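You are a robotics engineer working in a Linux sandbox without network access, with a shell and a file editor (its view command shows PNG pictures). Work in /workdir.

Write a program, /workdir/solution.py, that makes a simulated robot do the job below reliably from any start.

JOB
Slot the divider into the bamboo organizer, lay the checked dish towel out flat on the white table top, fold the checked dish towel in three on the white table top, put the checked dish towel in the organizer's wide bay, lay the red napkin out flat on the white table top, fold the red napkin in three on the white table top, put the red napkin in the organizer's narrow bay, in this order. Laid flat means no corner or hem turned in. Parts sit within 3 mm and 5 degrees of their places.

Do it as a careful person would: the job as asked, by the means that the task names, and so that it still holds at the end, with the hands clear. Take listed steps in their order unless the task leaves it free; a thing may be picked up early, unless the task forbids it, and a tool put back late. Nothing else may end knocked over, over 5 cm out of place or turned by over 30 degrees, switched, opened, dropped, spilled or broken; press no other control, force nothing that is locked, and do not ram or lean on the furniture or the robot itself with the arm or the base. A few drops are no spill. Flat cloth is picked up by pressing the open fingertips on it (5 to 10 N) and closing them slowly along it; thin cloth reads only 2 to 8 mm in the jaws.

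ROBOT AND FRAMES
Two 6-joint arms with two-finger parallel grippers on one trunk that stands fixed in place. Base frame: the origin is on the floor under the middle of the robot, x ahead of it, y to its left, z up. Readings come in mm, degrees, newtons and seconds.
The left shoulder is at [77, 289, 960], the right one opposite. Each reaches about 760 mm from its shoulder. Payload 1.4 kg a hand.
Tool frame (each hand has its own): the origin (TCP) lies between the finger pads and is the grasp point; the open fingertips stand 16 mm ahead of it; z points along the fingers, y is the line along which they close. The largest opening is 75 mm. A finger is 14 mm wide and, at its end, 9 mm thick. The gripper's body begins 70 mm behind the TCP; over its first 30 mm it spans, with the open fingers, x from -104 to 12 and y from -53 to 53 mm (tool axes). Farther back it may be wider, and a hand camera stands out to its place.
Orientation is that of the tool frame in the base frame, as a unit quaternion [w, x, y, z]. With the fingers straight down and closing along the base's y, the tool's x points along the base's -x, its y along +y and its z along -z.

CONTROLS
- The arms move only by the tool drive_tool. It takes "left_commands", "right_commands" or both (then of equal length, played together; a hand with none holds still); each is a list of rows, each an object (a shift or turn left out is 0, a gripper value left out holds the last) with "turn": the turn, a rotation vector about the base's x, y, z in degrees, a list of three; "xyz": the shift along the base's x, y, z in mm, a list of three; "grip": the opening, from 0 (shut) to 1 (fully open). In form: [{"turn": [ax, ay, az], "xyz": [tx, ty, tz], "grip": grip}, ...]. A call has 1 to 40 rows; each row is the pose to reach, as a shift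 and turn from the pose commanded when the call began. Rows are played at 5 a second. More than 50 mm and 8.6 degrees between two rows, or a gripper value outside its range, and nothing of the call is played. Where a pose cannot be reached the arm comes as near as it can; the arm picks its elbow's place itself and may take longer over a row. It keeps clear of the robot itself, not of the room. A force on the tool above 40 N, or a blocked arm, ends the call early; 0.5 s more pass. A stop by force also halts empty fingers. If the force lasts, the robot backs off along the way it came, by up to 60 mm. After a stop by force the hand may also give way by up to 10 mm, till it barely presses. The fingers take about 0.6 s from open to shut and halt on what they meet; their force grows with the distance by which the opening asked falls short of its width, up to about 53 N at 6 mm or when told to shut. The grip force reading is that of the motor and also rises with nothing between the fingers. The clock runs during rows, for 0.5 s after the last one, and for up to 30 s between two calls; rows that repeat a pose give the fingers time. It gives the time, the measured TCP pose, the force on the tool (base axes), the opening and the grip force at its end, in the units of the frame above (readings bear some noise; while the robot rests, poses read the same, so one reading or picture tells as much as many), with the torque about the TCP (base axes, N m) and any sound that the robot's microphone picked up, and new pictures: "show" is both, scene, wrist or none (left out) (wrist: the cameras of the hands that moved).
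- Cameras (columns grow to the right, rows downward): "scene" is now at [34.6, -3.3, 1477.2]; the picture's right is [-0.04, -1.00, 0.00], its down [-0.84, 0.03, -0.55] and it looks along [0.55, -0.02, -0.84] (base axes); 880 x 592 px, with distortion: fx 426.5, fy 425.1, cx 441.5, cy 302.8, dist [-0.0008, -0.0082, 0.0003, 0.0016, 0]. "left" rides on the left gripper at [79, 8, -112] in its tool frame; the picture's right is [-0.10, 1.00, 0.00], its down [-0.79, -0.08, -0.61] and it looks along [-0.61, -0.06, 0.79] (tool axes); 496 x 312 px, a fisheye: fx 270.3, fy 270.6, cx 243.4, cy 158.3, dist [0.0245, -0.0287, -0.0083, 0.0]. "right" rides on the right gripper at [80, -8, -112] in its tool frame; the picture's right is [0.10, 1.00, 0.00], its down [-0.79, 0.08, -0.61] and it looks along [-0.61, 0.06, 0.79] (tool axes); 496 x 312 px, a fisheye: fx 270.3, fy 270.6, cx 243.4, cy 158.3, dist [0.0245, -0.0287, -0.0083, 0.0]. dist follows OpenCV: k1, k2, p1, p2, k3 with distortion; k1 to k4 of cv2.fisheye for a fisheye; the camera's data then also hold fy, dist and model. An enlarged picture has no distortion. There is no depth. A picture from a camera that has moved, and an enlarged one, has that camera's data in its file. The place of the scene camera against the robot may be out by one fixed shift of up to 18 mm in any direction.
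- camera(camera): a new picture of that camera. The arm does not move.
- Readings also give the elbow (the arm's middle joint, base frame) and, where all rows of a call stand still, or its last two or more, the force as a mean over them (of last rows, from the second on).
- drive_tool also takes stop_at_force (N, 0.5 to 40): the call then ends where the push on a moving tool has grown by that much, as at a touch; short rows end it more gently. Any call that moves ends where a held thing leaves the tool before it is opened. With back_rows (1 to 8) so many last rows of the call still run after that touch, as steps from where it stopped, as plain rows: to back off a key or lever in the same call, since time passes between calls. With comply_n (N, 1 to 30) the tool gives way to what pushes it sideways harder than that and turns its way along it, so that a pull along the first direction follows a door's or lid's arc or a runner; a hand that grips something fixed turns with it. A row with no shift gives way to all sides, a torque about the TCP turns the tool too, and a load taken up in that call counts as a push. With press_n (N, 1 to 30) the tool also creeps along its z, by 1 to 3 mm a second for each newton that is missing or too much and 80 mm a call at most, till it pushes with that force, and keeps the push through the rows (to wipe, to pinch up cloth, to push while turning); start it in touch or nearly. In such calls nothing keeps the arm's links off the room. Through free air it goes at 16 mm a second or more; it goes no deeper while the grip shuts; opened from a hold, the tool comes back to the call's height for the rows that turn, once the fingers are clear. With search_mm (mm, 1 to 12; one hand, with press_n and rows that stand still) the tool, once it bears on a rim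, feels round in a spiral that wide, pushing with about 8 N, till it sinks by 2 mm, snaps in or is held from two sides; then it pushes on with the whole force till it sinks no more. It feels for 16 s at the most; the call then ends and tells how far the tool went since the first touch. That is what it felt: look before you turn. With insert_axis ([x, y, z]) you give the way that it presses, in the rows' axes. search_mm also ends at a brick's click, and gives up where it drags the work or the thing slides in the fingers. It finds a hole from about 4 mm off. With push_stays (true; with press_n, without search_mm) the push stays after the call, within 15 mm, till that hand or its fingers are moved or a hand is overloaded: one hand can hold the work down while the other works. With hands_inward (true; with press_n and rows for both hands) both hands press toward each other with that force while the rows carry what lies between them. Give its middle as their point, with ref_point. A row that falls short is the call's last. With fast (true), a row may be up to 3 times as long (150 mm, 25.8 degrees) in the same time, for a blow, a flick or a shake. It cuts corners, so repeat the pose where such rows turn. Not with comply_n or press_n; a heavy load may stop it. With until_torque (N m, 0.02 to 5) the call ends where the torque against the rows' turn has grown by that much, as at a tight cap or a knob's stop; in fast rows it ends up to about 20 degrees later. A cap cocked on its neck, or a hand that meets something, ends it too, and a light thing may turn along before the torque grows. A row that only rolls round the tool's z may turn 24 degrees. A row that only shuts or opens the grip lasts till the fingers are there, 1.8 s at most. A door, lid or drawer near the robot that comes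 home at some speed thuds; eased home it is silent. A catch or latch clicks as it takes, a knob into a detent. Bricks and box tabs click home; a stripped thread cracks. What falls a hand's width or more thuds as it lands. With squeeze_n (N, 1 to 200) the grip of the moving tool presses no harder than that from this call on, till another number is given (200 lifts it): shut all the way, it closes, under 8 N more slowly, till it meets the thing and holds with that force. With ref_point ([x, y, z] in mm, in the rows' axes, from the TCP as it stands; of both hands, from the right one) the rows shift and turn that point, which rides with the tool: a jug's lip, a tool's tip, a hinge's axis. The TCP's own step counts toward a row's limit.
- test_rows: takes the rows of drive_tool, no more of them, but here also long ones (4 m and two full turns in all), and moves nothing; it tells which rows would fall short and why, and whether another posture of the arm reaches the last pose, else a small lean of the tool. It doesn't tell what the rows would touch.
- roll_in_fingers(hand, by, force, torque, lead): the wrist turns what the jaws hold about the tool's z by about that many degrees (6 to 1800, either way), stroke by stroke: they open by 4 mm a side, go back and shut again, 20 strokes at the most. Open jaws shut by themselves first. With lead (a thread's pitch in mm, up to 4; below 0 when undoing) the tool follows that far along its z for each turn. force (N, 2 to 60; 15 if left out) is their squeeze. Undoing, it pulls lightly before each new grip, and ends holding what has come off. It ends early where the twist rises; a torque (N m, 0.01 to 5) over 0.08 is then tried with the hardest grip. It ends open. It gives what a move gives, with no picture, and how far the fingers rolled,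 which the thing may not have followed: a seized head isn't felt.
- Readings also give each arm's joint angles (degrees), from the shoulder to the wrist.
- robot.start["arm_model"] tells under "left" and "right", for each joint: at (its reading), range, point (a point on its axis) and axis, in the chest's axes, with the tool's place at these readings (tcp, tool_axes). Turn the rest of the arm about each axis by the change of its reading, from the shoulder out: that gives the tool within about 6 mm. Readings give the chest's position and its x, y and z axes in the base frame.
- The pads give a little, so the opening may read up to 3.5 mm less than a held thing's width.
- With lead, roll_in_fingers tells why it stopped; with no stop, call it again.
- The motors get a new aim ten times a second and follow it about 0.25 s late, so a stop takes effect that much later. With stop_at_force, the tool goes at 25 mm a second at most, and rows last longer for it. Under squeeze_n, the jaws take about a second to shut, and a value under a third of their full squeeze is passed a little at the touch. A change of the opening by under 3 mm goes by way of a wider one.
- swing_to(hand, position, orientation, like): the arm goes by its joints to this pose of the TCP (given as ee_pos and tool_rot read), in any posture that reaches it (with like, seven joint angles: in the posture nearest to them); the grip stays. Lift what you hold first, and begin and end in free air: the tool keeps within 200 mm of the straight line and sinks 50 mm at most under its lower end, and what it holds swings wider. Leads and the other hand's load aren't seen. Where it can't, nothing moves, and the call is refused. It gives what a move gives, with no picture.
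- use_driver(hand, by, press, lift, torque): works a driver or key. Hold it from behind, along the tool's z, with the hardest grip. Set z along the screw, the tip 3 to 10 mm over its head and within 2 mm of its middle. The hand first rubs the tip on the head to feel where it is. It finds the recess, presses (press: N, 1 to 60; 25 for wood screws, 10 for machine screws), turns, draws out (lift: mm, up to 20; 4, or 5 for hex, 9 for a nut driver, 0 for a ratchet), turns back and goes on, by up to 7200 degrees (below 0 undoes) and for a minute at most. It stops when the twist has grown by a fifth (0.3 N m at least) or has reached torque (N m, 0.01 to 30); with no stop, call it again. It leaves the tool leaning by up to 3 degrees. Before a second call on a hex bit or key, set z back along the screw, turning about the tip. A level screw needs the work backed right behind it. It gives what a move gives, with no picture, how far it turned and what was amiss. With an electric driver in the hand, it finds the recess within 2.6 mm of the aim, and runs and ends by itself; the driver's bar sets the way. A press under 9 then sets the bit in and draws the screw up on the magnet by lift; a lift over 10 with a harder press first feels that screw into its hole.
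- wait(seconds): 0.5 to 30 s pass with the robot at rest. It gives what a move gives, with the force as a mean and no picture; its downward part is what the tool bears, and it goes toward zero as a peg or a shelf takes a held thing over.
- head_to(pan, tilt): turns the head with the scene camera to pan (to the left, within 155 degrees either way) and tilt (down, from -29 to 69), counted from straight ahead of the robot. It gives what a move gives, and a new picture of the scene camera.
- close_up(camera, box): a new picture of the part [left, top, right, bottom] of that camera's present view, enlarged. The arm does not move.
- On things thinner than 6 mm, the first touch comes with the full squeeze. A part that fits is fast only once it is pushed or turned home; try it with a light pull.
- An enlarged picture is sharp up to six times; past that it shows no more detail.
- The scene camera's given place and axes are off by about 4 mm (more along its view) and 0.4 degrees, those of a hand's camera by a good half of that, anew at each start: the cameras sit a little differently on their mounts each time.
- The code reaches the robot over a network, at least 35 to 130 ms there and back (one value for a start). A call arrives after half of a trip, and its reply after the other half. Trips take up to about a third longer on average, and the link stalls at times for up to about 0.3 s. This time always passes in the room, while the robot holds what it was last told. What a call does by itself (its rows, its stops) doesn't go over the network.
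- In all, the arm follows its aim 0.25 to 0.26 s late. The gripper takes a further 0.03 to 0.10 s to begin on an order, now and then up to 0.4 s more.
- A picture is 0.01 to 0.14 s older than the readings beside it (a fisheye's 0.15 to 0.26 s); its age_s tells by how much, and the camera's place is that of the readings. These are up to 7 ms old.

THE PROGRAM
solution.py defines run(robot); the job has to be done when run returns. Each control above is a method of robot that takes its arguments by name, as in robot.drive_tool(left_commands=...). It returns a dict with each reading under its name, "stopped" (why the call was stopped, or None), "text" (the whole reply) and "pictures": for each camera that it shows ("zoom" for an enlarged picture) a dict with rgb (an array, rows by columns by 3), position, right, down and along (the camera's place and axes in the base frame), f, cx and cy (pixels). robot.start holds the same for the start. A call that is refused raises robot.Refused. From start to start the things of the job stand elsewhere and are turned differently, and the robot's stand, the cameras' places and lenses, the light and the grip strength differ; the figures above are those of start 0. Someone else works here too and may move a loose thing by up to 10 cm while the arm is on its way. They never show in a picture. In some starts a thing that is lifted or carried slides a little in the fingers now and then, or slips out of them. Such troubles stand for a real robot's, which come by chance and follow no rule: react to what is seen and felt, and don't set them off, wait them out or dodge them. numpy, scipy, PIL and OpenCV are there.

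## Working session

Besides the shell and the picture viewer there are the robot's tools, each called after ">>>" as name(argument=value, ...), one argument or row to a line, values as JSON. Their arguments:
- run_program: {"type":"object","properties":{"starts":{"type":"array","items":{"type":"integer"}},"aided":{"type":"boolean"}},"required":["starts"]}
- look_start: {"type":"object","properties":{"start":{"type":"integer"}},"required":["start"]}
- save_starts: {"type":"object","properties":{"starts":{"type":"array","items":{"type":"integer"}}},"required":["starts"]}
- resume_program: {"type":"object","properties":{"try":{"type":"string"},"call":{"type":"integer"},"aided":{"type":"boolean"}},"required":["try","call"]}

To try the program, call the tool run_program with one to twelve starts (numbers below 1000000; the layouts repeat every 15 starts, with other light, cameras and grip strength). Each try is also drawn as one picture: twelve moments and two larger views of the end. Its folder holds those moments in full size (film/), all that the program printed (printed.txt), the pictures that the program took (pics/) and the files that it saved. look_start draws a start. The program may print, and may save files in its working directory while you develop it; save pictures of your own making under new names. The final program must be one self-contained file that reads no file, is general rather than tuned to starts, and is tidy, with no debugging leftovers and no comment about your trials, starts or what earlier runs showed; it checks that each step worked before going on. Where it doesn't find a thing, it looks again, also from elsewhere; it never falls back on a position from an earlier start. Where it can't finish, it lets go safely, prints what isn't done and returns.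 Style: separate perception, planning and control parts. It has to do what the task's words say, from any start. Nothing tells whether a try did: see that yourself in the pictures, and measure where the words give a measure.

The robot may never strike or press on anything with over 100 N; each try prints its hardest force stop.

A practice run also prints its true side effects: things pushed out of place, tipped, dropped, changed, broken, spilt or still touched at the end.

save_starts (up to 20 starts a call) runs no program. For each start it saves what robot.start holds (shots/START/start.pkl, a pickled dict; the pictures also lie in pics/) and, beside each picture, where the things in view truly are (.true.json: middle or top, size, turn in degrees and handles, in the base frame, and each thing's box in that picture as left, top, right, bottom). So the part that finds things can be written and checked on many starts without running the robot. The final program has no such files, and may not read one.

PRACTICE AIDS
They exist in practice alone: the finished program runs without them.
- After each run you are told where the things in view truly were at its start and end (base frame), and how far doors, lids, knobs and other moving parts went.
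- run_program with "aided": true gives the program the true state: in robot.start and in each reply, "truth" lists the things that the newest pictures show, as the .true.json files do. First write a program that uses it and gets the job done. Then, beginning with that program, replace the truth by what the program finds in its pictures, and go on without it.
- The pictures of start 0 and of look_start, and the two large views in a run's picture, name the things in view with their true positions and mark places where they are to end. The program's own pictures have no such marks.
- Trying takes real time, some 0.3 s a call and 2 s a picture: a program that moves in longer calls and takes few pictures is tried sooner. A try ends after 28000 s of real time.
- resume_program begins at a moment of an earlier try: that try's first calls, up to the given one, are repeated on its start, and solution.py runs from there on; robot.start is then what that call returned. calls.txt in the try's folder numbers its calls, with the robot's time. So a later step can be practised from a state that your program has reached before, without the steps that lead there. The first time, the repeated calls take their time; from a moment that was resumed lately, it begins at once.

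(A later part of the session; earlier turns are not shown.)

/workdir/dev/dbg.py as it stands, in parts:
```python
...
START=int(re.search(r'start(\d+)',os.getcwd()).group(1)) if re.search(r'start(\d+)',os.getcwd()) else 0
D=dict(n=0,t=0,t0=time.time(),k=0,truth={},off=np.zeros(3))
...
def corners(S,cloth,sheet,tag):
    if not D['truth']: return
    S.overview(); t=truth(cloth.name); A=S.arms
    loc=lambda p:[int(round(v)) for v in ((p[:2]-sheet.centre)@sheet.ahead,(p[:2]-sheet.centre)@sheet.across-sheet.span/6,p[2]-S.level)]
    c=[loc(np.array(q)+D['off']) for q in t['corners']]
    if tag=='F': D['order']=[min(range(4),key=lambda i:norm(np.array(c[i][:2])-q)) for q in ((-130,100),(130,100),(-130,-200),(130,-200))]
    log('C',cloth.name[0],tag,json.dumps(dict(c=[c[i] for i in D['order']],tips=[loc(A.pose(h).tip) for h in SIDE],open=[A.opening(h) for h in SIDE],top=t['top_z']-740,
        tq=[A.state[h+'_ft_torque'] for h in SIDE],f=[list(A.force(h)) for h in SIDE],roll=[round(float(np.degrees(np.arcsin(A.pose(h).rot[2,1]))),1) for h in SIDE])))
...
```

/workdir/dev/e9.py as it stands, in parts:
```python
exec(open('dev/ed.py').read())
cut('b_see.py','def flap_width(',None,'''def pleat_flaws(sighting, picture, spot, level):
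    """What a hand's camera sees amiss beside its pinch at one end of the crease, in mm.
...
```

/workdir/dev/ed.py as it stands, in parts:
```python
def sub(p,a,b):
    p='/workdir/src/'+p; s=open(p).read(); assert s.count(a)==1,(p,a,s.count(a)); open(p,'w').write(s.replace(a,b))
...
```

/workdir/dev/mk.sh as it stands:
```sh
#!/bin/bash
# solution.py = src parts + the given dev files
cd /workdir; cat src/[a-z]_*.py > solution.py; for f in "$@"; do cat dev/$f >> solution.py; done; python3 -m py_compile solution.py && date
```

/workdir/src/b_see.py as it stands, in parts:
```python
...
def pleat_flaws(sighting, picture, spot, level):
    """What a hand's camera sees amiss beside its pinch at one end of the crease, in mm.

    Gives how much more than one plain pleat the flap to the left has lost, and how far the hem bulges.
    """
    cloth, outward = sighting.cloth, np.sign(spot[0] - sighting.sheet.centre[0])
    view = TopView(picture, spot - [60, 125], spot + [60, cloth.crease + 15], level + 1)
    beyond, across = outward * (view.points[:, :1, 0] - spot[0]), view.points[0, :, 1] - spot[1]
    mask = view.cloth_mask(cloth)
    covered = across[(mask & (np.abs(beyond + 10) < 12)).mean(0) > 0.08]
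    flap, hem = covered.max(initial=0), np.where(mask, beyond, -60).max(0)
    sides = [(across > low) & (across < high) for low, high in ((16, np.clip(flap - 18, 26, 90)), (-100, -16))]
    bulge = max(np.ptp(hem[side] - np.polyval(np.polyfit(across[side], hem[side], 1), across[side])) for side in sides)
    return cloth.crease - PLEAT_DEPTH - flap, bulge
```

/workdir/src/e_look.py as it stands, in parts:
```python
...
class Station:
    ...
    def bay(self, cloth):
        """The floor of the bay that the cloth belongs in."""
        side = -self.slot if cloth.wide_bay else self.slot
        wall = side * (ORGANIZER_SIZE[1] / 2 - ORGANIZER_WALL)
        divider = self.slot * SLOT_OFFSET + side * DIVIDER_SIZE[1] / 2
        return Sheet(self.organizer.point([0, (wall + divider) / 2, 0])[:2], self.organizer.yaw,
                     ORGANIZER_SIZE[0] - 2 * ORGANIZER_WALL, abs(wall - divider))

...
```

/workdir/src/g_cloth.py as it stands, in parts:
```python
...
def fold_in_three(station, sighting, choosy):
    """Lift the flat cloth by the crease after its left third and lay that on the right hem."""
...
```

```bash
cd /workdir; cat src/f_div.py src/g_cloth.py src/h_run.py
```

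```text
# ---------------------------------------------------------------------------------------------
# The job: getting ready and slotting the divider
# ---------------------------------------------------------------------------------------------

def calibrate(station, hand):
    """Learn an arm's errors from its camera's views of the organizer and a touch on the table."""
    arms, views = station.arms, []
    errors = arms.errors[hand] = ArmErrors(hand)
    station.search(station.find_organizer)
    centre, spot = station.organizer.centre, station.free_spot([360, 130 * SIDE[hand] + 50])
    if norm(centre - FOOT[hand]) < 600:
        stands = [(-155, 0, 250, 0, 8), (-35, 0, 160, 0, 0), (-90, 110, 170, -25, 0), (-10, 220, 130, -75, 0)]
    else:
        stands = [(-130, 340, 170, -60, 20), (0, 320, 130, -85, 20), (-5, 220, 130, -70, 30), (-90, 200, 190, -55, 35)]
    for x, y, height, yaw, pitch in stands:
        tip = at_height(centre[:2] + [x, y], station.level + height)
        arms.move({hand: [Pose(tip, pointing(yaw, pitch))]}, grips={hand: 0}, hold=1)
        views.append((arms.reading(hand), arms.hand_picture(hand)))
    errors.camera = np.median([camera_slip(picture, pose) for pose, picture in views], axis=0)
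    for pose, picture in views:
        picture.remount(pose, pose, errors.camera)
    fit_arm_errors(errors, views, station.organizer)
    down = Pose(at_height(spot, station.level), pointing(azimuth(hand, spot)))
    arms.move({hand: [down.shifted(UP * 130), down.shifted(UP * 22)]}, [FAST, CARRY])
    arms.touch_down([hand], 7)
    sag = arms.pose(hand).tip[2] - station.level
    log('cal', hand, errors.values, sag)  # dev
    if abs(sag) > 20:
        raise Setback(f"the {hand} hand does not meet the table where it is seen")
    errors.shift_arm(-sag * UP)
    arms.shift({hand: UP * 15})
    if not station.search(station.organizer_stays):
        raise Setback("the organizer has moved")


def get_ready(station):
    station.search(station.survey)
    for hand in ("right", "left"):
        retry(station, 3, calibrate, hand)
    station.recentre()


def take_divider(station):
    """Grip the divider's top edge and lift it; gives it as carried."""
    arms = station.arms
    divider = station.search(station.find_divider)
    grasp = plan_divider_grasp(divider)
    if grasp is None:
        raise Setback("the divider is out of reach")
    back = -grasp.open_pose.rot[:, 2]
    hover = grasp.open_pose.shifted(25 * (back + UP))
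    arms.move({"right": [hover.shifted(70 * UP + 40 * back), hover]}, [FAST, CARRY], {"right": 46}, hold=2)
    seen, agreeing = station.measure_divider(divider, 6)
    if agreeing < 60 or abs(divider.offset(seen)[1]) > 3:
        raise Setback("the divider has moved")
    for _ in range(2):
        arms.move({"right": [grasp.open_pose]}, SLOW, hold=1)
    closing = [arms.aim("right", grasp.open_pose.toward(grasp.shut_pose, share)) for share in np.arange(1, 7) / 6]
    arms.play({"right": closing}, {"right": [42, 38, 34, 30, 26, 22]})
    held, upward = grasp.shut_pose, grasp.divider.rot[:, 2]
    for _ in range(4):
        arms.move({"right": [held]}, SLOW, hold=2)
        arms.stand(["right"], 5, {"right": [17, 12, 6, 0, 0]})
        log('closed', arms.opening("right"), (arms.pose("right").tip - held.tip) @ grasp.divider.rot)  # dev
        if arms.opening("right") > 11:
            held = held.shifted(5 * upward)
        elif arms.opening("right") > 4 and (arms.pose("right").tip - held.tip) @ upward < 4:
            break
        arms.stand(["right"], 2, {"right": 22})
    else:
        raise Setback("the fingers do not shut well on the divider")
    arms.move({"right": [held.shifted(UP * 30), held.shifted(UP * 100)]}, [25, CARRY])
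    return Carried(held, grasp.divider)


def holds_divider(arms):
    return 4 < arms.opening("right") < 11


def bring(arms, carried, boxes, speed, hold=0):
    """Carry the divider through these places."""
    if not holds_divider(arms):
        raise Setback("the divider is not in the hand")
    arms.move({"right": [carried.pose(box) for box in boxes]}, speed, hold=hold)


def stand_slantwise(station, carried):
    """Press the carried divider on the organizer's floor, which levels it; gives it as carried then."""
    arms = station.arms
    for _ in range(3):
        bring(arms, carried, [station.slantwise().moved(UP * 110)], CARRY)
        if station.follow_organizer():
            break
        bring(arms, carried, [Box.standing(WAITING, station.level + 170, 0, DIVIDER_SIZE)], CARRY, hold=2)
        station.look_for(station.find_organizer)
    slantwise = station.slantwise()
    bring(arms, carried, [slantwise.moved(UP * 12)], CARRY, hold=1)
    arms.touch_down(["right"], 6)
    touching = arms.pose("right").shifted(UP * PRESS_GIVE)
    box = carried.box(touching)
    return Carried(touching, box.moved(UP * (slantwise.centre - box.centre), pitch=np.degrees(np.arcsin(box.rot[2, 0]))))


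def true_up(station, carried):
    """Level the carried divider, then look how it hangs over the slot."""
    carried, arms = stand_slantwise(station, carried), station.arms
    bring(arms, carried, [carried.box(arms.pose("right")).moved(UP * (RIM + 27))], CARRY)
    bring(arms, carried, [entering(station.seat(), depth) for depth in (-32, -12)], [CARRY, SLOW], hold=2)
    seen = station.measure_held_divider(carried.box(arms.pose("right")))
    log('trued', carried.box(arms.pose("right")).offset(seen), seen.yaw - carried.box(arms.pose("right")).yaw)  # dev
    return Carried(arms.pose("right"), seen)


def ease_in(station, carried, aside):
    """Lead the divider's near end into the slot and let the far end follow; tells whether it reached the floor."""
    arms, seat = station.arms, station.seat().moved([0, aside, 0])
    for _ in range(4):
        bring(arms, carried, [entering(seat, -30), entering(seat, -7)], SLOW, hold=2)
        log('hover', entering(seat, -7).offset(carried.box(arms.pose("right"))))  # dev
        if norm(entering(seat, -7).offset(carried.box(arms.pose("right")))[:2]) < 1.2:
            break
    tlog(station, 'hover')  # dev
    bring(arms, carried, [entering(seat, 28), entering(seat, 31, 0)], 20)
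    log('down', entering(seat, 31, 0).offset(carried.box(arms.pose("right"))))  # dev
    for press in (6, 10):
        arms.touch_down(["right"], press)
        offset = seat.offset(carried.box(arms.pose("right")))
        log('pressed', press, offset); tlog(station, 'press')  # dev
        if not 0.5 < offset[2] < 7:
            break
    return offset[2] < 5 and abs(offset[1]) < 6


def insert_divider(station):
    """Take the divider and seat it in the organizer's slot."""
    arms, carried = station.arms, take_divider(station)
    for aside in (0, 0, -2, 2):
        try:
            if ease_in(station, true_up(station, carried), aside):
                break
        except Setback:
            if not holds_divider(arms):
                raise
        arms.shift({"right": UP * max(station.level + 125 - arms.pose("right").tip[2], 0)}, 25)
    else:
        stand_slantwise(station, carried)
    arms.stand(["right"], 2, {"right": 30})
    arms.shift({"right": UP * 50}, 80)
    station.search(station.check_seated)


def slot_divider(station):
    retry(station, 4, insert_divider)
    station.find_rest()


# ---------------------------------------------------------------------------------------------
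# The job: flattening, folding and stowing a cloth
# ---------------------------------------------------------------------------------------------

def set_down(station, goals, press):
    """Lower the fingertips from just above these poses till they press on the cloth."""
    station.arms.move({hand: [goal.shifted(UP * height) for height in (12, 6)] for hand, goal in goals.items()}, [60, SLOW])
    station.arms.touch_down(goals, press)


def land(station, sighting, goals, opening, press, thickness=1.0):
    """Set fingertips on the cloth, see through the hands' cameras where they truly are, and mend that."""
    arms = station.arms
    arms.hover(goals, opening)
    set_down(station, goals, press)
    for hand in goals:
        pose, trim = arms.pose(hand), arms.errors[hand].trim
        sunk = station.level + thickness / 2 + 7 * abs(pose.rot[2, 0]) - pose.tip[2]
        trim[2] = np.clip(sunk, -8, 8)
        shift, likeness = match_views(sighting, arms.hand_picture(hand), arms.pose(hand), arms.opening(hand),
                                      station.level + thickness)
        log('match', hand, shift, likeness, 'z', sunk, 'off', pose.tip[:2] - shift - goals[hand].tip[:2])  # dev
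        if likeness < 0.45:
            raise Setback(f"the {sighting.cloth.name} is not where it was seen")
        if likeness > 0.75 and sunk > -12:
            trim[:2] = -shift
    astray = {hand: goal for hand, goal in goals.items() if norm((arms.pose(hand).tip - goal.tip)[:2]) > 4}
    if astray:
        arms.shift({hand: UP * 14 for hand in astray}, 60)
        set_down(station, astray, press)


def slide_cloth(station, sighting, ways, thickness=1.0, press=3.5):
    """Take the cloth along the table under the shut fingertips."""
    if ways is None:
        raise Setback(f"the {sighting.cloth.name} is out of reach")
    log('slide', {hand: (way[0].tip[:2] - D['off'][:2], way[-1].tip[:2] - D['off'][:2]) for hand, way in ways.items()})  # dev
    land(station, sighting, {hand: way[0] for hand, way in ways.items()}, 0, press, thickness)
    station.arms.slide(ways, press)


def pinch_up(station, sighting, pinches):
    """Pinch the cloth with each hand; a hand that gets nothing tries again."""
    arms = station.arms
    for attempt, (roll, press) in enumerate(((0, 7), (-1.5, 9), (1.5, 9), (0, 12))):
        goals = {hand: pinch.pose(station.level + 0.5, roll) for hand, pinch in pinches.items()}
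        if attempt:
            set_down(station, goals, press)
        else:
            land(station, sighting, goals, PLEAT_WIDTH, press)
        corners(station, sighting.cloth, sighting.sheet, 'L')  # dev
        arms.gather(pinches, press)
        corners(station, sighting.cloth, sighting.sheet, 'P'); [snap(arms, hand, 'P') for hand in SIDE]  # dev
        log('pinched', {hand: arms.opening(hand) for hand in pinches})  # dev
        pinches = {hand: pinch for hand, pinch in pinches.items() if arms.opening(hand) < 0.45}
        if not pinches:
            return
        arms.smooth_out(pinches)
    raise Setback(f"the fingers do not get hold of the {sighting.cloth.name}")


def pleats_neat(station, sighting):
    """Whether each hand holds one plain pleat."""
    arms = station.arms
    flaws = [pleat_flaws(sighting, arms.hand_picture(hand), arms.pose(hand).tip[:2], station.level) for hand in SIDE]
    log('flaws', np.array(flaws[::-1]).ravel())  # dev
    return all(abs(loss) < 12 and bulge < 10 for loss, bulge in flaws) and max(map(arms.opening, SIDE)) < 5


def flatten(station, cloth, tried):
    """Draw the corners out till the cloth lies flat in its place; gives it as last seen.

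    What is still turned in then is let hang over the table's edge, where it falls open; a square cloth is turned
    to bring each of its hems there.
    """
    best, idle, hung = 0.0, 0, False
    for attempt in range(20):
        sighting, home = station.search(station.find_cloth, cloth), station.home(cloth)
        slack, sheet, scene = sighting.slack(), sighting.sheet, (station.level, station.obstacles)
        placed = norm(sheet.corners() - home.corners()).max() < 20 and sheet.corners()[:, 0].min() > station.front - 3
        if slack < 5.5 + attempt / 4 and placed:
            return sighting
        idle, best = 0 if sighting.cover > best + 0.015 else idle + 1, max(best, sighting.cover)
        if attempt and not idle:
            tried.clear()
        squared = slack < 70 and abs(sighting.turned()) < 10
        ways = None
        if slack > 5.5 and (squared or (idle > 1 and sighting.cover > 0.7)):
            narrow = cloth.length - sheet.span > 18 and cloth.width - sheet.depth < 10
            if cloth.length == cloth.width and (narrow or hung and slack > 15):
                ways, hung = plan_quarter_turn(sighting, home, *scene), False
                log('edge turn', ways is not None)  # dev
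            elif not hung or idle > 3:
                ways, hung, best = plan_edge_hang(sighting, home, *scene, station.front), True, 0.0
                log('edge hang', ways is not None)  # dev
        if not station.arms.can_follow(ways):
            choice = plan_slides(sighting, home, *scene, station.front, tried)
            corners, ways = next((slides for slides in choice if station.arms.can_follow(slides[1])), (None, None))
            tried[corners] += 1
        slide_cloth(station, sighting, ways)
    raise Setback(f"the {cloth.name} does not lie flat")


def fold_in_three(station, sighting, choosy):
    """Lift the flat cloth by the crease after its left third and lay that on the right hem."""
    def through(pinches, places):
        return carrying(pinches, sheet, places, station.level, arms.gap_at)

    arms, sheet = station.arms, sighting.sheet
    rise, over = fold_arc(sighting.cloth)
    pinches = next((pinches for pinches in plan_crease_holds(sighting, station.level, station.obstacles)[:40]
                    if arms.can_follow({hand: [pinches[hand].pose(station.level)] + way
                                        for hand, way in through(pinches, rise + over).items()})), None)
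    if pinches is None:
        raise Setback(f"the hands cannot reach both ends of the {sighting.cloth.name}'s crease")
    log('fold', {h: (p.spot - D['off'][:2], round(p.yaw), p.pitch) for h, p in pinches.items()})  # dev
    corners(station, sighting.cloth, sheet, 'F')  # dev
    pinch_up(station, sighting, pinches)
    if not pleats_neat(station, sighting) and choosy:
        arms.smooth_out(SIDE)
        raise Setback(f"the {sighting.cloth.name} bunches up in the fingers")
    arms.move(through(pinches, rise), 70, hold=1)
    corners(station, sighting.cloth, sheet, 'U'); [snap(arms, hand, 'U') for hand in SIDE]  # dev
    arms.move(through(pinches, over), 70, hold=1)
    log('end', {h: (arms.pose(h).tip - D['off'], round(np.degrees(np.arcsin(arms.pose(h).rot[2, 1]))), arms.opening(h)) for h in SIDE})  # dev
    corners(station, sighting.cloth, sheet, 'E'); [snap(arms, hand, 'end') for hand in SIDE]  # dev
    arms.stand(SIDE, 2, dict.fromkeys(SIDE, 20))
    arms.move(through(pinches, over[-1] + np.array([(-30, 0, 0), (-34, 35, 0)])), 60)
    arms.park(); corners(station, sighting.cloth, sheet, 'R')  # dev


def take_strip(station, sighting):
    """Let the folded strip's end jut over the table's edge and clamp all its layers there; gives the place on the edge."""
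    arms, sheet = station.arms, sighting.sheet
    slide_cloth(station, sighting, plan_overhang(sighting, station.level, station.obstacles, station.front), thickness=6)
    edge = at_height([station.front, sheet.centre[1]], station.level)
    poses, widths = scooping(edge)
    arms.move({"right": [arms.pose("right").shifted(UP * 25), poses[0]]}, CARRY, {"right": FULL_OPENING})
    arms.move({"right": poses[1:2]}, 60, hold=2)
    snap(arms, 'right', 'dip')  # dev
    arms.move({"right": poses[2:3]}, SLOW, hold=2)
    arms.work_through("right", poses[2:], widths[2:])
    snap(arms, 'right', 'clamp'); log('clamped', arms.opening('right'))  # dev
    if arms.opening("right") < 2.0:
        raise Setback(f"the fingers do not get hold of the folded {sighting.cloth.name}")
    return edge


def stow(station, sighting):
    """Take the folded strip by its near end and lay it into its bay."""
    arms, cloth = station.arms, sighting.cloth
    station.find_organizer()
    edge = take_strip(station, sighting)
    tail = station.look_for(station.find_cloth, cloth, 4).line[:, 0]
    hanging = np.clip(np.percentile(tail, 92) - arms.pose("right").tip[0], cloth.width - 70, cloth.width - 20)
    log('hanging', np.percentile(tail, 92) - arms.pose("right").tip[0], 'bite', cloth.width - hanging)  # dev
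    arms.move({"right": stowing_ways(edge, cloth, hanging, station.bay(cloth), station.level)[0]}, 100, hold=2)
    arms.errors["right"].trim[:] = 0
    for _ in range(3):
        _, crossing, laying, wiping = stowing_ways(edge, cloth, hanging, station.bay(cloth), station.level)
        arms.move({"right": crossing}, CARRY, hold=2)
        if station.organizer_stays():
            break
        arms.move({"right": crossing[:1]}, CARRY, hold=2)
        station.look_for(station.find_organizer)
    snap(arms, 'right', 'hang'); log('hang', arms.opening('right'))  # dev
    arms.move({"right": laying[:4]}, CARRY, hold=2); snap(arms, 'right', 'low'); laying = laying[4:]  # dev
    arms.move({"right": laying}, 80, hold=2)
    log('laid', arms.pose('right').tip - D['off'], arms.opening('right')); snap(arms, 'right', 'laid')  # dev
    arms.stand(["right"], 3, {"right": 22})
    snap(arms, 'right', 'open'); zoom(station, 'open', (320, -480), (680, -160))  # dev
    arms.move({"right": wiping}, 60)
    snap(arms, 'right', 'wiped')  # dev


def nudge(station, sighting, shift):
    """Draw a strip along the floor of its bay."""
    ways = plan_nudge(sighting, station.bay(sighting.cloth), shift, station.level)
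    if ways is None:
        raise Setback(f"the fingers cannot reach the {sighting.cloth.name} in its bay")
    station.arms.hover({"right": ways["right"][0]}, 0)
    set_down(station, {"right": ways["right"][0]}, 3.5)
    station.arms.slide(ways, 3.5, 40)


def put_away(station, cloth, done):
    """Look how the cloth lies and take the step that this calls for, till it lies folded in its bay."""
    reason, folds, nudges, tried = "it does not come to lie well", 0, 0, Counter()
    for _ in range(16):
        try:
            sighting = station.search(station.find_cloth, cloth, 6)
            station.find_organizer()
            if done[cloth] and station.bay(cloth).beyond(sighting.middle) < 0:
                sighting = station.find_cloth(cloth, ORGANIZER_FLOOR + 4)
                shift = misplacement(sighting, station.bay(cloth))
                zoom(station, 'done', (320, -480), (680, -160)); log(truth(cloth.name))  # dev
                if shift is None or nudges == 3:
                    done[cloth] = 3
                    return
                nudges += 1
                nudge(station, sighting, shift)
            elif done[cloth] and sighting.fold_error() < 22:
                done[cloth] = 2
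                keep(station, 'fold' + cloth.name[0])  # dev
                stow(station, sighting)
            else:
                done[cloth] = 0
                sighting = flatten(station, cloth, tried)
                done[cloth] = 1
                keep(station, 'flat' + cloth.name[0])  # dev
                folds += 1
                fold_in_three(station, sighting, choosy=folds < 5)
        except Setback as setback:
            reason = setback
            let_go(station)
    raise Setback(reason)


def run(robot):
    station, done = Station(robot), Counter()
    try:
        get_ready(station)
        slot_divider(station)
        done["divider"] = 1
        keep(station, 's0')  # dev
        for cloth in (TOWEL, NAPKIN):
            put_away(station, cloth, done)
        print("Done: the divider is in its slot, and both cloths lie folded in their bays.")
    except Setback as setback:
        with suppress(Setback):
            let_go(station)
        left = ["slot the divider"][done["divider"]:]
        for cloth in (TOWEL, NAPKIN):
            left += [f"{step} the {cloth.name}" for step in ("lay flat", "fold", "stow")][done[cloth]:]
        print(f"Stopped, as {setback}. Not done: {', '.join(left)}.")
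```

```bash
cd /workdir; cat dev/dbg.py; echo -----; cat dev/y2.py; echo -----; cat dev/y18.py; echo -----; cat dev/m1.py; echo ----; cat dev/cs.py; echo ----; cat dev/fl.py
```

```text
# ---- dev hooks
import os,time,pickle,traceback
from PIL import Image
np.set_printoptions(precision=1,suppress=True,linewidth=220)
START=int(re.search(r'start(\d+)',os.getcwd()).group(1)) if re.search(r'start(\d+)',os.getcwd()) else 0
D=dict(n=0,t=0,t0=time.time(),k=0,truth={},off=np.zeros(3))
def log(*a):
    with open('log.txt','a') as f: print(f"[{D['n']} t={D['t']:.0f}]",*[round(float(x),2) if isinstance(x,(float,np.floating)) else str(x).replace("array","").replace("np.float64","") for x in a],file=f)
_call=Arms.call
def call(self,control,**a):
    r=_call(self,control,**a); D['n']+=1; D['t']=self.state['time']; D['arms']=self
    for t in r.get('truth',[]) or []: D['truth'][t['name']]=t
    if control=='drive_tool':
        for l in r['text'].split('\n'):
            if not any(k in l for k in ('time:','_ee_pos','_tool_rot','wrist_force','ft_torque','_opening','finger_force','joint angles','_elbow','chest','head pan','mean force','joints allow','stops so far','truth','picture','as was asked')): log('   !',l[:170],*([self.force('right'),self.pose('right').tip] if 'force on' in l else []))
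    return r
Arms.call=call
_si=Setback.__init__
def _init(self,*a): Exception.__init__(self,*a); log('SETBACK',*a)
Setback.__init__=_init
def truth(name):
    for k,t in D['truth'].items():
        if name in k: return t
def save(tag,im):
    D['k']+=1; Image.fromarray(np.ascontiguousarray(im)).save(f"d{D['k']:03d}_{D['n']}_{tag}.jpg",quality=88)
def top_rgb(pic,v):
    px=pic.project(v.points).astype(np.float32); return cv2.remap(pic.rgb,px[...,0],px[...,1],cv2.INTER_LINEAR).astype(np.uint8)[::-1,::-1].copy()
def draw(pic,s,marks=()):
    v=s.view; im=top_rgb(pic,v); H,W=im.shape[:2]; P=lambda p:(int(round(W-1-(p[1]-v.low[1]))),int(round(H-1-(p[0]-v.low[0]))))
    for p in s.line[::4]: cv2.circle(im,P(p),0,(0,255,0),-1)
    for c in s.corners:
        cv2.circle(im,P(c.point),3,(255,0,255),1); cv2.putText(im,f'{c.flaw:.1f}',P(c.point+c.outward*14+[0,10]),0,0.4,(255,0,0),1)
    return im
def over(pic,boxes,tag):
    im=pic.rgb.astype(np.uint8).copy()
    for b in boxes:
        c=b.corners()
        for i,j in Box.EDGES:
            for p in pic.project(np.linspace(c[i],c[j],2+int(norm(c[i]-c[j])/6))): cv2.circle(im,(int(round(p[0])),int(round(p[1]))),0,(0,255,0),-1)
    save(tag,im)
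_find=Station.find_cloth
def find_cloth(self,cloth,*a):
    s=_find(self,cloth,*a); save('look'+cloth.name[0],draw(self.picture,s)); t=truth(cloth.name); h=s.sheet; o=D['off'][:2]
    log('look',cloth.name[:3],'cover',s.cover,'c',h.centre-o,np.array([h.depth,h.span]),'yaw',h.yaw,'slack',s.slack(),'fold',s.fold_error(),'| true',*([np.array(t['corners']).astype(int).tolist(),t['top_z']] if t else [])); return s
Station.find_cloth=find_cloth
_survey=Station.survey
def survey(self):
    _survey(self); t=truth('bamboo org'); D['off']=self.organizer.centre-(t['centre'] if t else [485,-322,762])-[0,0,0.5]; log('survey',D['off'],self.slot,self.front-D['off'][0])
Station.survey=survey
_fd=fit_divider
def fit_divider(picture,guess,gate):
    b,ag=_fd(picture,guess,gate); over(picture,[b],'div'); t=truth('divider') or {}
    log('divider fit',(b.centre-guess.centre),ag,'meas',b.centre-D['off'],b.yaw,np.degrees(b.rot[2,0]),'true',t.get('centre'),t.get('yaw'),t.get('foot_top_z')); return b,ag
def tlog(S,tag):
    if not D['truth']: log(tag,S.arms.force('right'),S.arms.opening('right')); return zoom(S,tag,(320,-480),(680,-160))
    S.overview(); log(tag,*[(np.array(t['centre'],int),int(t['yaw']),t['tilt'],np.array(t['foot_top_z'],int)) for t in (truth('divider'),truth('slotted') if tag[:4] in 'open clos lift' else truth('bamboo org')) if t],S.arms.force('right'),S.arms.opening('right'))
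def snap(arms,hand,tag):
    save(tag+hand[0],arms.call('camera',camera=hand)['pictures'][hand]['rgb'][:230,40:450][::-1,::-1])
def zoom(S,tag,lo=(300,-150),hi=(620,280)):
    S.overview(); save(tag,S.close_up([[x+D['off'][0],y+D['off'][1],S.level] for x in (lo[0],hi[0]) for y in (lo[1],hi[1])]).rgb.astype(np.uint8)[::2,::2])
def guarded(f):
    def run(robot):
        try: f(robot)
        except Exception: log(traceback.format_exc()[-900:]); print('EXC')
        log('end real',time.time()-D['t0'])
    return run
def keep(S,name='state'):
    pickle.dump(dict(n=D['n'],off=D['off'],plain={k:getattr(S,k) for k in('gaze','level','front','slot','camera_shift')},boxes={k:vars(getattr(S,k)) for k in('organizer','rest') if getattr(S,k)},err={h:vars(e) for h,e in S.arms.errors.items()}),open(name+'.pkl','wb')); log('keep',name)
def restore(robot,f):
    S=Station(robot); d=pickle.load(open(f,'rb')); vars(S).update(d['plain']); vars(S).update({k:Box(**v) for k,v in d['boxes'].items()}); D['off']=d['off']
    for h,e in d['err'].items(): vars(S.arms.errors[h]).update(e)
    return S
def variant():
    import fcntl
    with open('/workdir/dev/queue.txt','r+') as f:
        fcntl.flock(f,fcntl.LOCK_EX); L=f.read().strip().split('\n'); f.seek(0); f.truncate(); f.write('\n'.join(L[1:]))
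    log(L[0]); return eval('dict('+L[0]+')')
def side_view(A,tag):
    save(tag,A.call('close_up',camera='scene',box=[290,190,590,490])['pictures']['zoom']['rgb'][::2,::2]); snap(A,'right',tag)
def corners(S,cloth,sheet,tag):
    if not D['truth']: return
    S.overview(); t=truth(cloth.name); A=S.arms
    loc=lambda p:[int(round(v)) for v in ((p[:2]-sheet.centre)@sheet.ahead,(p[:2]-sheet.centre)@sheet.across-sheet.span/6,p[2]-S.level)]
    c=[loc(np.array(q)+D['off']) for q in t['corners']]
    if tag=='F': D['order']=[min(range(4),key=lambda i:norm(np.array(c[i][:2])-q)) for q in ((-130,100),(130,100),(-130,-200),(130,-200))]
    log('C',cloth.name[0],tag,json.dumps(dict(c=[c[i] for i in D['order']],tips=[loc(A.pose(h).tip) for h in SIDE],open=[A.opening(h) for h in SIDE],top=t['top_z']-740,
        tq=[A.state[h+'_ft_torque'] for h in SIDE],f=[list(A.force(h)) for h in SIDE],roll=[round(float(np.degrees(np.arcsin(A.pose(h).rot[2,1]))),1) for h in SIDE])))
import json
_td=Arms.touch_down
def touch_down(self,hands,press):
    z={h:self.pose(h).tip[2] for h in hands}; n=D['n']; _td(self,hands,press)
    if D['n']<70: log('touch',{h:(round(z[h]-D['off'][2]-740,1),round(self.pose(h).tip[2]-D['off'][2]-740,1),self.force(h)) for h in hands},D['n']-n)
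Arms.touch_down=touch_down
-----
_run=run
@guarded
def run(robot):
    _run(robot)
-----
def unfold(S,s):
    A=S.arms; sheet=s.sheet; panel=s.cloth.length/3
    spot=s.inset(sheet.point(0,sheet.span/2),-sheet.across,14)
    P=pinch_options('left',spot,sheet.yaw-90,S.level,S.obstacles)[0]
    A.hover({'left':P.pose(S.level+5)},PLEAT_WIDTH); set_down(S,{'left':P.pose(S.level+5)},6); A.gather(['left'],6)
    log('unfold grip',A.opening('left')); snap(A,'left','G')
    top=P.pose(S.level+60); end=P.pose(S.level+20).shifted(at_height(sheet.across*(2*panel-10),0))
    A.move({'left':[top,end.shifted(UP*30),end]},100,hold=1); snap(A,'left','G')
    A.smooth_out(['left'])
def fold(S,cloth):
    for i in range(4):
        s=flatten(S,cloth,Counter())
        try:
            fold_in_three(S,s,i<3); return S.search(S.find_cloth,cloth,6)
        except Setback: let_go(S)
@guarded
def run(robot):
    S=Station(robot); get_ready(S); slot_divider(S)
    for cloth in (TOWEL,NAPKIN):
        s=fold(S,cloth); keep(S,'fold'+cloth.name[0])
        if START//15%2==(cloth is NAPKIN):
            unfold(S,s); s=fold(S,cloth)
        stow(S,s); s=S.search(S.find_cloth,cloth,9); zoom(S,'done',(320,-480),(680,-160)); corners(S,cloth,S.bay(cloth),'B')
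    print('Done')
-----
exec(open('dev/mock.py').read())
rng=np.random.default_rng(int(sys.argv[1]))
for k in range(int(sys.argv[2])):
    R,S=station(rng,[(610,18,91),(633,25,111),None][k%3]); cloth=(TOWEL,NAPKIN)[k//3%2]; home=S.home(cloth)
    sh=Sheet(home.centre+rng.normal(0,5,2),rng.normal(0,1.5),cloth.width,cloth.length); s=quad(cloth,sh.corners()); t=time.time()
    p=plan_crease_holds(s,740,S.obstacles)[0]
    try: fold_in_three(S,s); S.arms.park(); r='ok'
    except Setback as e: r=str(e)
    print(k,cloth.name[:3],S.rest.centre[:2],sh.centre,p and {h:(int(q.spot[0]),int(q.yaw),int(q.pitch)) for h,q in p.items()},r,'gap %.0f clear %.0f'%(R.gap,R.clear),len(R.bad),R.bad[:1],'%.1fs'%(time.time()-t))
----
import sys,glob,json,re,numpy as np
def order(c):
    c=sorted(c); n,f=sorted(c[:2],key=lambda p:-p[1]),sorted(c[2:],key=lambda p:-p[1]); return np.array([n[0],f[0],n[1],f[1]])
for kind in sys.argv[2]:
  for d in sorted(glob.glob(f'/workdir/runs/{sys.argv[1]}_start*')):
    R={}; pl=''
    def out():
        if 'R' not in R and 'E' not in R: return
        c=lambda t:order(R[t]['c']); m=(c('P')-c('L'))[:,1]; s=f"{d[-4:]} {pl} gath L{-m[0]:3d}{-m[1]:3d} R{m[2]:3d}{m[3]:3d} asym{(-m[0]-m[2])/2:4.0f}{(-m[1]-m[3])/2:4.0f} op {R['P']['open'][1]:.1f} {R['P']['open'][0]:.1f} roll {R['L']['roll'][1]:4.1f} {R['L']['roll'][0]:4.1f} tq {R['L']['tq'][1][0]:5.2f} {R['L']['tq'][0][0]:5.2f}"
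        if 'U' in R: s+=f" | U z{c('U')[0,2]:3d}{c('U')[1,2]:3d} hem{c('U')[2,1]:5d}{c('U')[3,1]:5d}"
        if 'E' in R: s+=f" | E {c('E')[2,1]:5d}{c('E')[3,1]:5d}"
        if 'R' in R: s+=f" | R {c('R')[2,1]:5d} w{c('R')[0,1]-c('R')[2,1]:4d}{c('R')[1,1]-c('R')[3,1]:4d} top{R['R']['top']:3.0f}"
        if 'B' in R: b=c('B'); s+=f" | B w{b[0,1]-b[2,1]:4d}{b[1,1]-b[3,1]:4d} l{b[0,0]-b[1,0]:4d}{b[2,0]-b[3,0]:4d} top{R['B']['top']:3.0f}"
        print(s)
    for l in open(d+'/log.txt'):
        if ' fold {' in l: n=[int(float(x)) for x in re.findall(r'-?\d+\.?\d*',l.split('fold')[1])]; p=f"x{n[4]} {n[6]:3d}/{n[7]} {n[2]:3d}/{n[3]}"
        m=re.search(r'\] C (.) (.) (\{.*)',l)
        if m and m[1]==kind:
            if m[2]=='F': out(); R={}; pl=p
            R[m[2]]=json.loads(m[3])
    out()
----
import sys,glob,os,re
from PIL import Image, ImageDraw
# fl.py run c|r [starts]: hand views at the end of each fold and the look after it
run,kind=sys.argv[1:3]; dirs=[f'/workdir/runs/{run}_start{s}' for s in sys.argv[3:]] or sorted(glob.glob(f'/workdir/runs/{run}_start*'),key=lambda d:int(d.split('start')[1]))
rows=[]
for d in dirs:
    fs=sorted(glob.glob(d+'/d*.jpg'))
    for i,f in enumerate(fs):
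        if f.endswith('endl.jpg'):
            look=next((g for g in fs[i:] if 'look' in g),None)
            if look and look.endswith(f'look{kind}.jpg'): rows.append((d.split('start')[1],f,fs[i+1],look))
C=int(os.environ.get('C',5)); w,h=330,190; S=Image.new('RGB',(C*w,2*h*-(-len(rows)//C))); D=ImageDraw.Draw(S)
for k,(s,l,r,look) in enumerate(rows):
    x,y=k%C*w,k//C*2*h
    S.paste(Image.open(l).crop((90,0,320,230)).resize((160,h)),(x,y)); S.paste(Image.open(r).crop((90,0,320,230)).resize((160,h)),(x,y+h))
    im=Image.open(look); z=min(168/im.width,2*h/im.height); S.paste(im.resize((int(im.width*z),int(im.height*z)),Image.LANCZOS),(x+160,y)); D.text((x+162,y+2*h-12),s,fill=(0,255,0))
S.save('/workdir/dev/s.png')
```

```bash
cd /workdir; cat dev/mock.py; echo ----; cat dev/t79.py; echo; cat dev/t78.py | head -60; ls runs; du -sh runs; df -h /workdir | tail -1
```

```text
import os,sys,pickle,time,glob,json
from PIL import Image
src=''.join(open(f'/workdir/src/{n}').read() for n in sorted(os.listdir('/workdir/src')) if n.endswith('.py'))
exec('\n'.join(l for l in src.split('\n') if not l.endswith('# dev')))
np.set_printoptions(precision=1,suppress=True,linewidth=220)
class Mock:
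    class Refused(Exception): pass
    def __init__(s):
        s.P={h:PARKED[h] for h in SIDE}; s.open={h:75. for h in SIDE}; s.start=s.reply(); s.bad=[]; s.gap=99; s.rows=0; s.low=None; s.clear=99; s.obs=[]
    def reply(s):
        d=dict(stopped=None,text='',time=0)
        for h,p in s.P.items():
            x,y,z,w=Rotation.from_matrix(p.rot).as_quat(); d.update({h+'_ee_pos':p.tcp,h+'_tool_rot':[w,x,y,z],h+'_wrist_force':[0,0,9],h+'_opening':s.open[h]})
        return d
    def wait(s,seconds): return s.reply()
    def drive_tool(s,left_commands=None,right_commands=None,**o):
        C={h:c for h,c in (('left',left_commands),('right',right_commands)) if c}; O=dict(s.P)
        for i in range(len(next(iter(C.values())))):
            s.rows+=1
            for h,c in C.items():
                rot=Rotation.from_rotvec(c[i]['turn'],degrees=True).as_matrix()@O[h].rot; p=Pose(O[h].tcp+c[i]['xyz']+16*rot[:,2],rot)
                if norm(p.tcp-s.P[h].tcp)>50 or norm(turn_between(p.rot,s.P[h].rot))>8.6: s.bad.append((h,'step'))
                if joint_room(h,p)<-0.5:
                    f=posture(h,p); s.bad.append((h,p.tip,None if f is None else f[0]))
                s.P[h]=p
                if 'grip' in c[i]: s.open[h]=max(c[i]['grip']*75,1)
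                q=s.true(h); s.clear=min(s.clear,clearance(q,s.open[h],s.obs))
            s.gap=min(s.gap,arm_gap({h:s.true(h) for h in SIDE}))
        if 'press_n' in o:
            for h in C: s.P[h]=s.P[h].shifted(UP*(740-s.true(h).tip[2]))
        return s.reply()
    def true(s,h): return s.S.arms.errors[h].correct(s.P[h])
ERR=[pickle.load(open(f,'rb')) for f in sorted(glob.glob('/workdir/runs/04[67]*/s0.pkl'))]
def station(rng,rest=None,shift=3):
    R=Mock(); S=Station(R); R.S=S; S.front=295.; S.slot=-1; S.organizer=Box.standing([485-rng.uniform(0,8),-322],740,0,ORGANIZER_SIZE)
    x,y,yaw=rest or (rng.uniform(608,720),rng.uniform(-60,60),rng.uniform(65,115)); S.rest=Box.standing([x,y],740,yaw,REST_SIZE); R.obs=S.obstacles
    sh=rng.normal(0,shift,3)
    for h in SIDE:
        d=ERR[rng.integers(len(ERR))]; S.arms.errors[h].values=d['err'][h]['values'].copy(); S.arms.errors[h].values[6:9]+=sh-d['off']
    return R,S
def quad(cloth,c):
    line=np.vstack([np.linspace(c[i],c[(i+1)%len(c)],100) for i in range(len(c))]); return Sighting(cloth,None,line)
def match_views(*a): return np.zeros(2),0.9
Arms.hand_picture=lambda s,h:None
----
import sys; tags=sys.argv[1:]; sys.argv=sys.argv[:1]
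exec(open('dev/t70.py').read())
ims=[]
for s in pickle.load(open('dev/pinches.pkl','rb')):
    if s['tag'] not in tags: continue
    q,p=view(s['f'],s['hand']); e=ArmErrors(s['hand']); e.values=s['values']; t=e.correct(q); p.remount(q,t,np.zeros(3)); cloth=TOWEL if s['kind']=='c' else NAPKIN
    spot=t.tip[:2]; v=TopView(p,spot-[60,125],spot+[60,150],t.tip[2]-8); px=p.project(v.points).astype(np.float32); im=cv2.remap(p.rgb,px[...,0],px[...,1],cv2.INTER_LINEAR).astype(np.uint8)
    m=v.cloth_mask(cloth); im[m&~ndimage.binary_erosion(m)]=(0,255,0); im=cv2.resize(im[::-1,::-1],(550,240)); cv2.putText(im,s['tag'],(2,14),0,0.5,(255,0,0),1); ims.append(im)
ims+=[ims[0]*0]*(-len(ims)%3); Image.fromarray(np.vstack([np.hstack(ims[i:i+3]) for i in range(0,len(ims),3)])).save('dev/s.png')

import sys; sys.argv=sys.argv[:1]
exec(open('dev/t70.py').read())
from types import SimpleNamespace as N
for s in pickle.load(open('dev/pinches.pkl','rb')):
    if s['open']<0.45 or '063' in s['f'][:9]: continue
    q,p=view(s['f'],s['hand']); e=ArmErrors(s['hand']); e.values=s['values']; t=e.correct(q); p.remount(q,t,np.zeros(3)); cloth=TOWEL if s['kind']=='c' else NAPKIN
    a,b=pleat_flaws(N(cloth=cloth,sheet=N(centre=[440,0])),p,t.tip[:2],t.tip[2]-14)
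    if abs(a)>8 or b>7.5: print(s['kind'],s['tag'],round(a),round(b,1),s['L'],s['R'])
002_start0
003_start0
004_start0
005_start0
006_start0
007_start0
008_start0
009_start1
009_start2
009_start3
010_start1
010_start11
010_start12
010_start13
010_start14
010_start2
010_start3
010_start7
011_start0
011_start14
011_start6
012_start1
012_start11
012_start12
012_start13
012_start14
012_start2
012_start3
013_start1
013_start11
013_start12
013_start13
013_start14
013_start2
013_start3
013_start7
014_start1
014_start11
014_start12
014_start13
014_start14
014_start2
014_start3
014_start7
015_start1
015_start11
015_start12
015_start13
015_start2
015_start3
015_start4
015_start5
015_start7
015_start8
016_start1
017_start1
017_start11
017_start12
017_start13
017_start14
017_start2
017_start3
017_start7
018_start0
018_start1
018_start10
018_start11
018_start2
018_start3
018_start4
018_start5
018_start6
018_start7
018_start8
018_start9
019_start0
019_start1
019_start10
019_start11
019_start2
019_start3
019_start4
019_start5
019_start6
019_start7
019_start8
019_start9
020_start0
020_start1
021_start10
022_start10
023_start10
024_start10
025_start10
026_start0
026_start1
026_start10
026_start11
026_start2
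026_start3
026_start4
026_start5
026_start6
026_start7
026_start8
026_start9
027_start0
027_start1
027_start2
027_start3
028_start0
028_start1
028_start11
028_start13
028_start6
028_start7
029_start101
029_start1010
029_start1111
029_start1212
029_start202
029_start303
029_start404
029_start505
029_start606
029_start707
029_start808
029_start909
030_start101
030_start1010
030_start1111
030_start202
030_start303
030_start404
030_start606
030_start808
031_start101
031_start1010
031_start1111
031_start202
031_start303
031_start404
031_start606
031_start808
032_start101
032_start1010
032_start1111
032_start13
032_start202
032_start404
032_start606
032_start808
033_start0
033_start1
033_start2
033_start3
034_start18
034_start3
034_start33
034_start48
035_start0
035_start1
035_start2
035_start3
035_start4
035_start48
036_start1
036_start26
036_start28
036_start31
036_start37
036_start46
036_start56
036_start7
037_start1
037_start26
037_start28
037_start31
037_start37
037_start46
037_start56
037_start7
038_start1
038_start26
038_start28
038_start31
038_start37
038_start46
038_start56
038_start7
040_start1
040_start26
040_start28
040_start3
040_start48
040_start7
041_start1
041_start26
041_start28
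041_start31
041_start46
041_start7
042_start1
042_start26
042_start28
042_start31
042_start37
042_start46
042_start56
042_start7
043_start1
043_start26
043_start28
043_start31
043_start46
043_start7
044_start31
045_start31
046_start1
046_start26
046_start28
046_start31
046_start48
046_start7
047_start2003
047_start2004
047_start2005
047_start2006
047_start2007
047_start2008
047_start2009
047_start2010
048_start3000
048_start3001
048_start3002
048_start3003
048_start3004
048_start3005
048_start3006
048_start3007
049_start3005
050_start1
050_start2
051_start3000
051_start3005
051_start3006
051_start3007
051_start3008
051_start3009
051_start3010
051_start3011
052_start3001
052_start3002
052_start3005
052_start3006
052_start3007
052_start3008
053_start3001
053_start3002
053_start3003
053_start3004
053_start3005
053_start3006
053_start3007
053_start3008
053_start3009
053_start3010
054_start3001
054_start3002
054_start3003
054_start3005
054_start3006
054_start3007
054_start3008
054_start3011
055_start3012
055_start3013
055_start3014
055_start3015
055_start3016
055_start3017
055_start3018
055_start3019
055_start3020
055_start3021
056_start1
056_start2
057_start1
057_start2
058_start3012
059_start3022
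059_start3023
059_start3024
059_start3025
059_start3026
059_start3027
059_start3028
059_start3029
059_start3030
059_start3031
060_start3023
061_start3024
062_start4020
062_start4026
062_start4027
062_start4028
062_start4029
062_start4033
062_start4035
062_start4041
062_start4042
062_start4043
062_start4044
062_start4048
063_start4020
063_start4052
063_start4057
063_start4061
063_start4063
063_start4064
063_start4066
063_start4067
063_start4072
063_start4076
063_start4078
063_start4079
064_start4020
064_start4081
064_start4084
064_start4086
064_start4088
064_start4089
064_start4090
064_start4095
064_start4099
064_start4101
064_start4103
064_start4104
5.6G	runs
/dev/vda        252G  7.2G   75G   9% /
```

```bash
cd /workdir; python3 - <<'E'
exec(open('dev/ed.py').read())
sub('b_see.py',"(mask & (np.abs(beyond + 10) < 12)).mean(0) > 0.08]","(mask & (np.abs(beyond + 15) < 18)).mean(0) > 0.08]")
s=open('dev/m1.py').read().replace("fold_in_three(S,s);","fold_in_three(S,s,True);").replace("rng=np.random","pleats_neat=lambda *a:True\nrng=np.random",1); open('dev/m1.py','w').write(s)
E
python3 dev/t78.py; python3 dev/m1.py 1 18
```

```text
c 4026:132l -10 4.5 13 24
c 4026:132r -9 3.2 12 23
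c 4027:148l -13 5.0 16 20
c 4028:162l 1 17.7 31 18
c 4029:146l 0 12.5 24 17
c 4029:146r -14 3.3 17 27
c 4033:136l -13 5.0 14 23
c 4033:136r -13 2.7 12 33
r 4033:239r -13 1.9 19 24
c 4035:165l -4 8.3 17 24
c 4035:165r 19 6.5 43 23
c 4041:180l -9 6.8 13 24
c 4041:180r -11 9.4 20 32
c 4042:136l -13 5.4 16 22
c 4042:136r -14 2.5 12 32
r 4042:238r -15 2.0 18 26
c 4043:163l -4 10.6 31 25
c 4043:163r -15 2.8 13 24
r 4043:292r -11 1.9 23 23
c 4044:142r 15 8.5 45 37
r 4044:254r -9 2.1 24 25
c 4048:136l -8 5.7 15 20
c 4048:136r -12 2.6 14 29
r 4048:237r -14 3.6 16 27
c 4020:154l -16 6.9 22 16
c 4020:217l -13 5.9 21 21
c 4081:145l -14 5.9 24 18
c 4084:147l -4 14.1 27 38
c 4084:147r -19 2.4 19 25
c 4084:210l -15 9.1 27 38
c 4084:210r -15 12.0 21 26
c 4086:148l -19 4.7 20 13
c 4086:148r -15 2.4 21 25
c 4088:135l -13 8.3 22 18
c 4088:135r -9 8.1 20 22
c 4088:211l -15 4.4 24 22
c 4088:211r -18 2.1 18 27
c 4088:281l -15 10.2 26 19
c 4088:281r -13 3.2 16 26
r 4088:396l -13 1.9 23 21
r 4088:396r -14 2.4 17 27
c 4089:166l -8 6.2 26 16
c 4090:153l -11 5.0 22 14
c 4090:153r -14 1.9 19 27
c 4095:144l -6 10.4 22 15
c 4095:181l -6 8.9 22 14
c 4095:181r -4 39.8 29 32
c 4099:145l -10 9.2 22 18
c 4099:186l -10 4.8 23 13
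c 4099:186r -14 2.5 21 26
r 4099:318l -8 6.7 27 15
r 4099:383r -8 2.9 20 23
c 4101:159l -17 33.5 25 20
c 4101:170l -11 34.0 20 19
c 4101:170r -4 10.5 41 25
r 4101:286l -11 3.0 25 18
c 4103:178r -18 4.4 22 27
r 4103:294r -9 3.2 19 26
c 4104:176l -15 5.8 24 18
c 4104:176r -20 2.3 24 24
r 4104:319l -9 3.1 26 18
r 4104:319r -9 1.6 21 21
r 4104:396l -9 2.9 25 21
r 4104:396r -10 2.3 21 23
0 che [610.  18.] [440.   56.3] {'left': (560, 0, 20), 'right': (324, 0, 20)} ok gap 24 clear 12 0 [] 1.6s
1 che [633.  25.] [437.6  56.6] {'left': (557, 0, 20), 'right': (321, 0, 20)} ok gap 23 clear 16 0 [] 1.7s
2 che [653.1 -35.6] [437.4  49.6] {'left': (558, 0, 20), 'right': (322, 0, 20)} ok gap 24 clear 41 0 [] 1.6s
3 red [610.  18.] [445.4 104. ] {'left': (556, 0, 26), 'right': (339, 0, 32)} ok gap 24 clear 18 0 [] 1.4s
4 red [633.  25.] [441.7  90.3] {'left': (553, 0, 20), 'right': (336, 0, 26)} ok gap 20 clear 25 0 [] 2.3s
5 red [665.1   1.3] [446.9  97.4] {'left': (558, 0, 26), 'right': (341, 0, 32)} ok gap 30 clear 58 0 [] 2.1s
6 che [610.  18.] [436.2  59.3] {'left': (556, 0, 20), 'right': (320, 0, 20)} ok gap 16 clear 16 0 [] 1.8s
7 che [633.  25.] [442.2  50.8] {'left': (562, 0, 20), 'right': (326, 0, 20)} ok gap 27 clear 12 0 [] 1.6s
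8 che [708.2  -9.3] [450.4  56.8] {'left': (570, 1, 26), 'right': (334, 1, 26)} ok gap 24 clear 46 0 [] 1.7s
9 red [610.  18.] [444.1  93.7] {'left': (555, 0, 26), 'right': (338, 0, 32)} ok gap 31 clear 21 0 [] 2.1s
10 red [633.  25.] [453.2  82.5] {'left': (564, 0, 26), 'right': (347, 0, 32)} ok gap 31 clear 14 0 [] 1.4s
11 red [689.2  18.5] [452.9  89.4] {'left': (565, -2, 26), 'right': (349, -2, 32)} ok gap 20 clear 92 0 [] 1.6s
12 che [610.  18.] [442.   59.2] {'left': (563, 0, 20), 'right': (327, 0, 20)} ok gap 26 clear 11 0 [] 1.7s
13 che [633.  25.] [430.8  46.7] {'left': (550, 0, 14), 'right': (314, 15, 20)} ok gap 23 clear 19 0 [] 1.7s
14 che [620.3 -35.6] [434.5  60.4] {'left': (555, 0, 20), 'right': (319, 0, 20)} ok gap 22 clear 25 0 [] 1.7s
15 red [610.  18.] [441.8 101. ] {'left': (553, 0, 20), 'right': (336, 0, 26)} ok gap 17 clear 22 0 [] 1.6s
16 red [633.  25.] [449.3  88. ] {'left': (559, 1, 26), 'right': (342, 1, 32)} ok gap 19 clear 23 0 [] 1.6s
17 red [702.9 -45.1] [451.8  83.1] {'left': (563, 0, 26), 'right': (346, 0, 32)} ok gap 32 clear 92 0 [] 2.1s
```

```bash
cd /workdir; grep -h -i 'flap' runs/064_start*/log.txt | head -50; grep -n 'def flap_width' -A14 dev/src_063/*.py solution.py | head -40; grep -n 'def pleats_neat' -A10 solution.py
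```

```text
[159 t=224] flaps 104.31 111.32
[222 t=323] flaps 105.84 110.84
[334 t=492] flaps 53.74 55.26
[150 t=200] flaps 111.12 107.34
[152 t=208] flaps 115.19 111.42
[215 t=309] flaps 115.85 110.17
[153 t=203] flaps 113.28 110.33
[140 t=194] flaps 110.61 111.64
[216 t=310] flaps 112.42 110.98
[286 t=416] flaps 113.28 111.42
[401 t=581] flaps 60.42 62.28
[171 t=230] flaps 107.74 107.45
[158 t=212] flaps 114.63 109.89
[149 t=210] flaps 97.88 106.38
[186 t=275] flaps 107.24 107.45
[302 t=447] flaps 58.58 56.05
[369 t=557] flaps 58.79 56.49
[150 t=198] flaps 95.3 107.38
[191 t=263] flaps 111.33 106.08
[323 t=450] flaps 56.6 57.4
[388 t=551] flaps 58.55 56.19
[175 t=238] flaps 103.69 109.63
[291 t=402] flaps 57.68 55.91
[354 t=499] flaps 58.4 55.14
[183 t=239] flaps 110.92 107.65
[299 t=407] flaps 58.36 56.35
[181 t=249] flaps 117.16 111.73
[324 t=468] flaps 58.84 59.02
[401 t=586] flaps 60.06 58.8
solution.py:788:def flap_width(sighting, picture, spot, level):
solution.py-789-    """How far to the left of a pinch at one end of the crease the cloth reaches, as the pinching hand's camera sees it."""
solution.py-790-    sheet, cloth = sighting.sheet, sighting.cloth
solution.py-791-    view = TopView(picture, spot - [70, 0], spot + [70, cloth.crease + 50], level + 1)
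solution.py-792-    ahead, across = np.moveaxis((view.points[..., :2] - spot) @ np.c_[sheet.ahead, sheet.across], 2, 0)
solution.py-793-    inward = -ahead * np.sign((spot - sheet.centre) @ sheet.ahead)
solution.py-794-    flap = across[view.cloth_mask(cloth) & (np.abs(inward - 10) < 12) & (across < cloth.crease + 15)]
solution.py-795-    return np.percentile(flap, 98) if flap.size else 0.0
solution.py-796-
solution.py-797-
solution.py-798-# ---------------------------------------------------------------------------------------------
solution.py-799-# Planning
solution.py-800-# ---------------------------------------------------------------------------------------------
solution.py-801-
solution.py-802-JOINT_MARGIN, MOST_FACING = 10.0, 125.0
1833:def pleats_neat(station, sighting):
1834-    """Whether each hand holds one plain pleat: more than that leaves the flap beside it too narrow."""
1835-    arms = station.arms
1836-    flaps = [flap_width(sighting, arms.hand_picture(hand), arms.pose(hand).tip[:2], station.level) for hand in SIDE]
1837-    log('flaps', flaps[1], flaps[0])  # dev
1838-    return all(abs(sighting.cloth.crease - PLEAT_DEPTH - flap) < 12 for flap in flaps) and max(map(arms.opening, SIDE)) < 5
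1839-
1840-
1841-def flatten(station, cloth, tried):
1842-    """Draw the corners out till the cloth lies flat in its place; gives it as last seen.
1843-
```

```bash
cd /workdir; cat > dev/y19.py <<'E'
_run=run
_put=put_away
def put_away(S,cloth,done):
    _put(S,cloth,done); corners(S,cloth,S.bay(cloth),'B')
@guarded
def run(robot):
    D['more']=10*(START%2)
    _run(robot)
E
dev/mk.sh dbg.py y19.py; rm -rf runs/0[0-4]*/pics runs/0[0-4]*/film runs/05[0-8]*/pics; du -sh runs
```

```text
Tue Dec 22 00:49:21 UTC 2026
3.9G	runs
```

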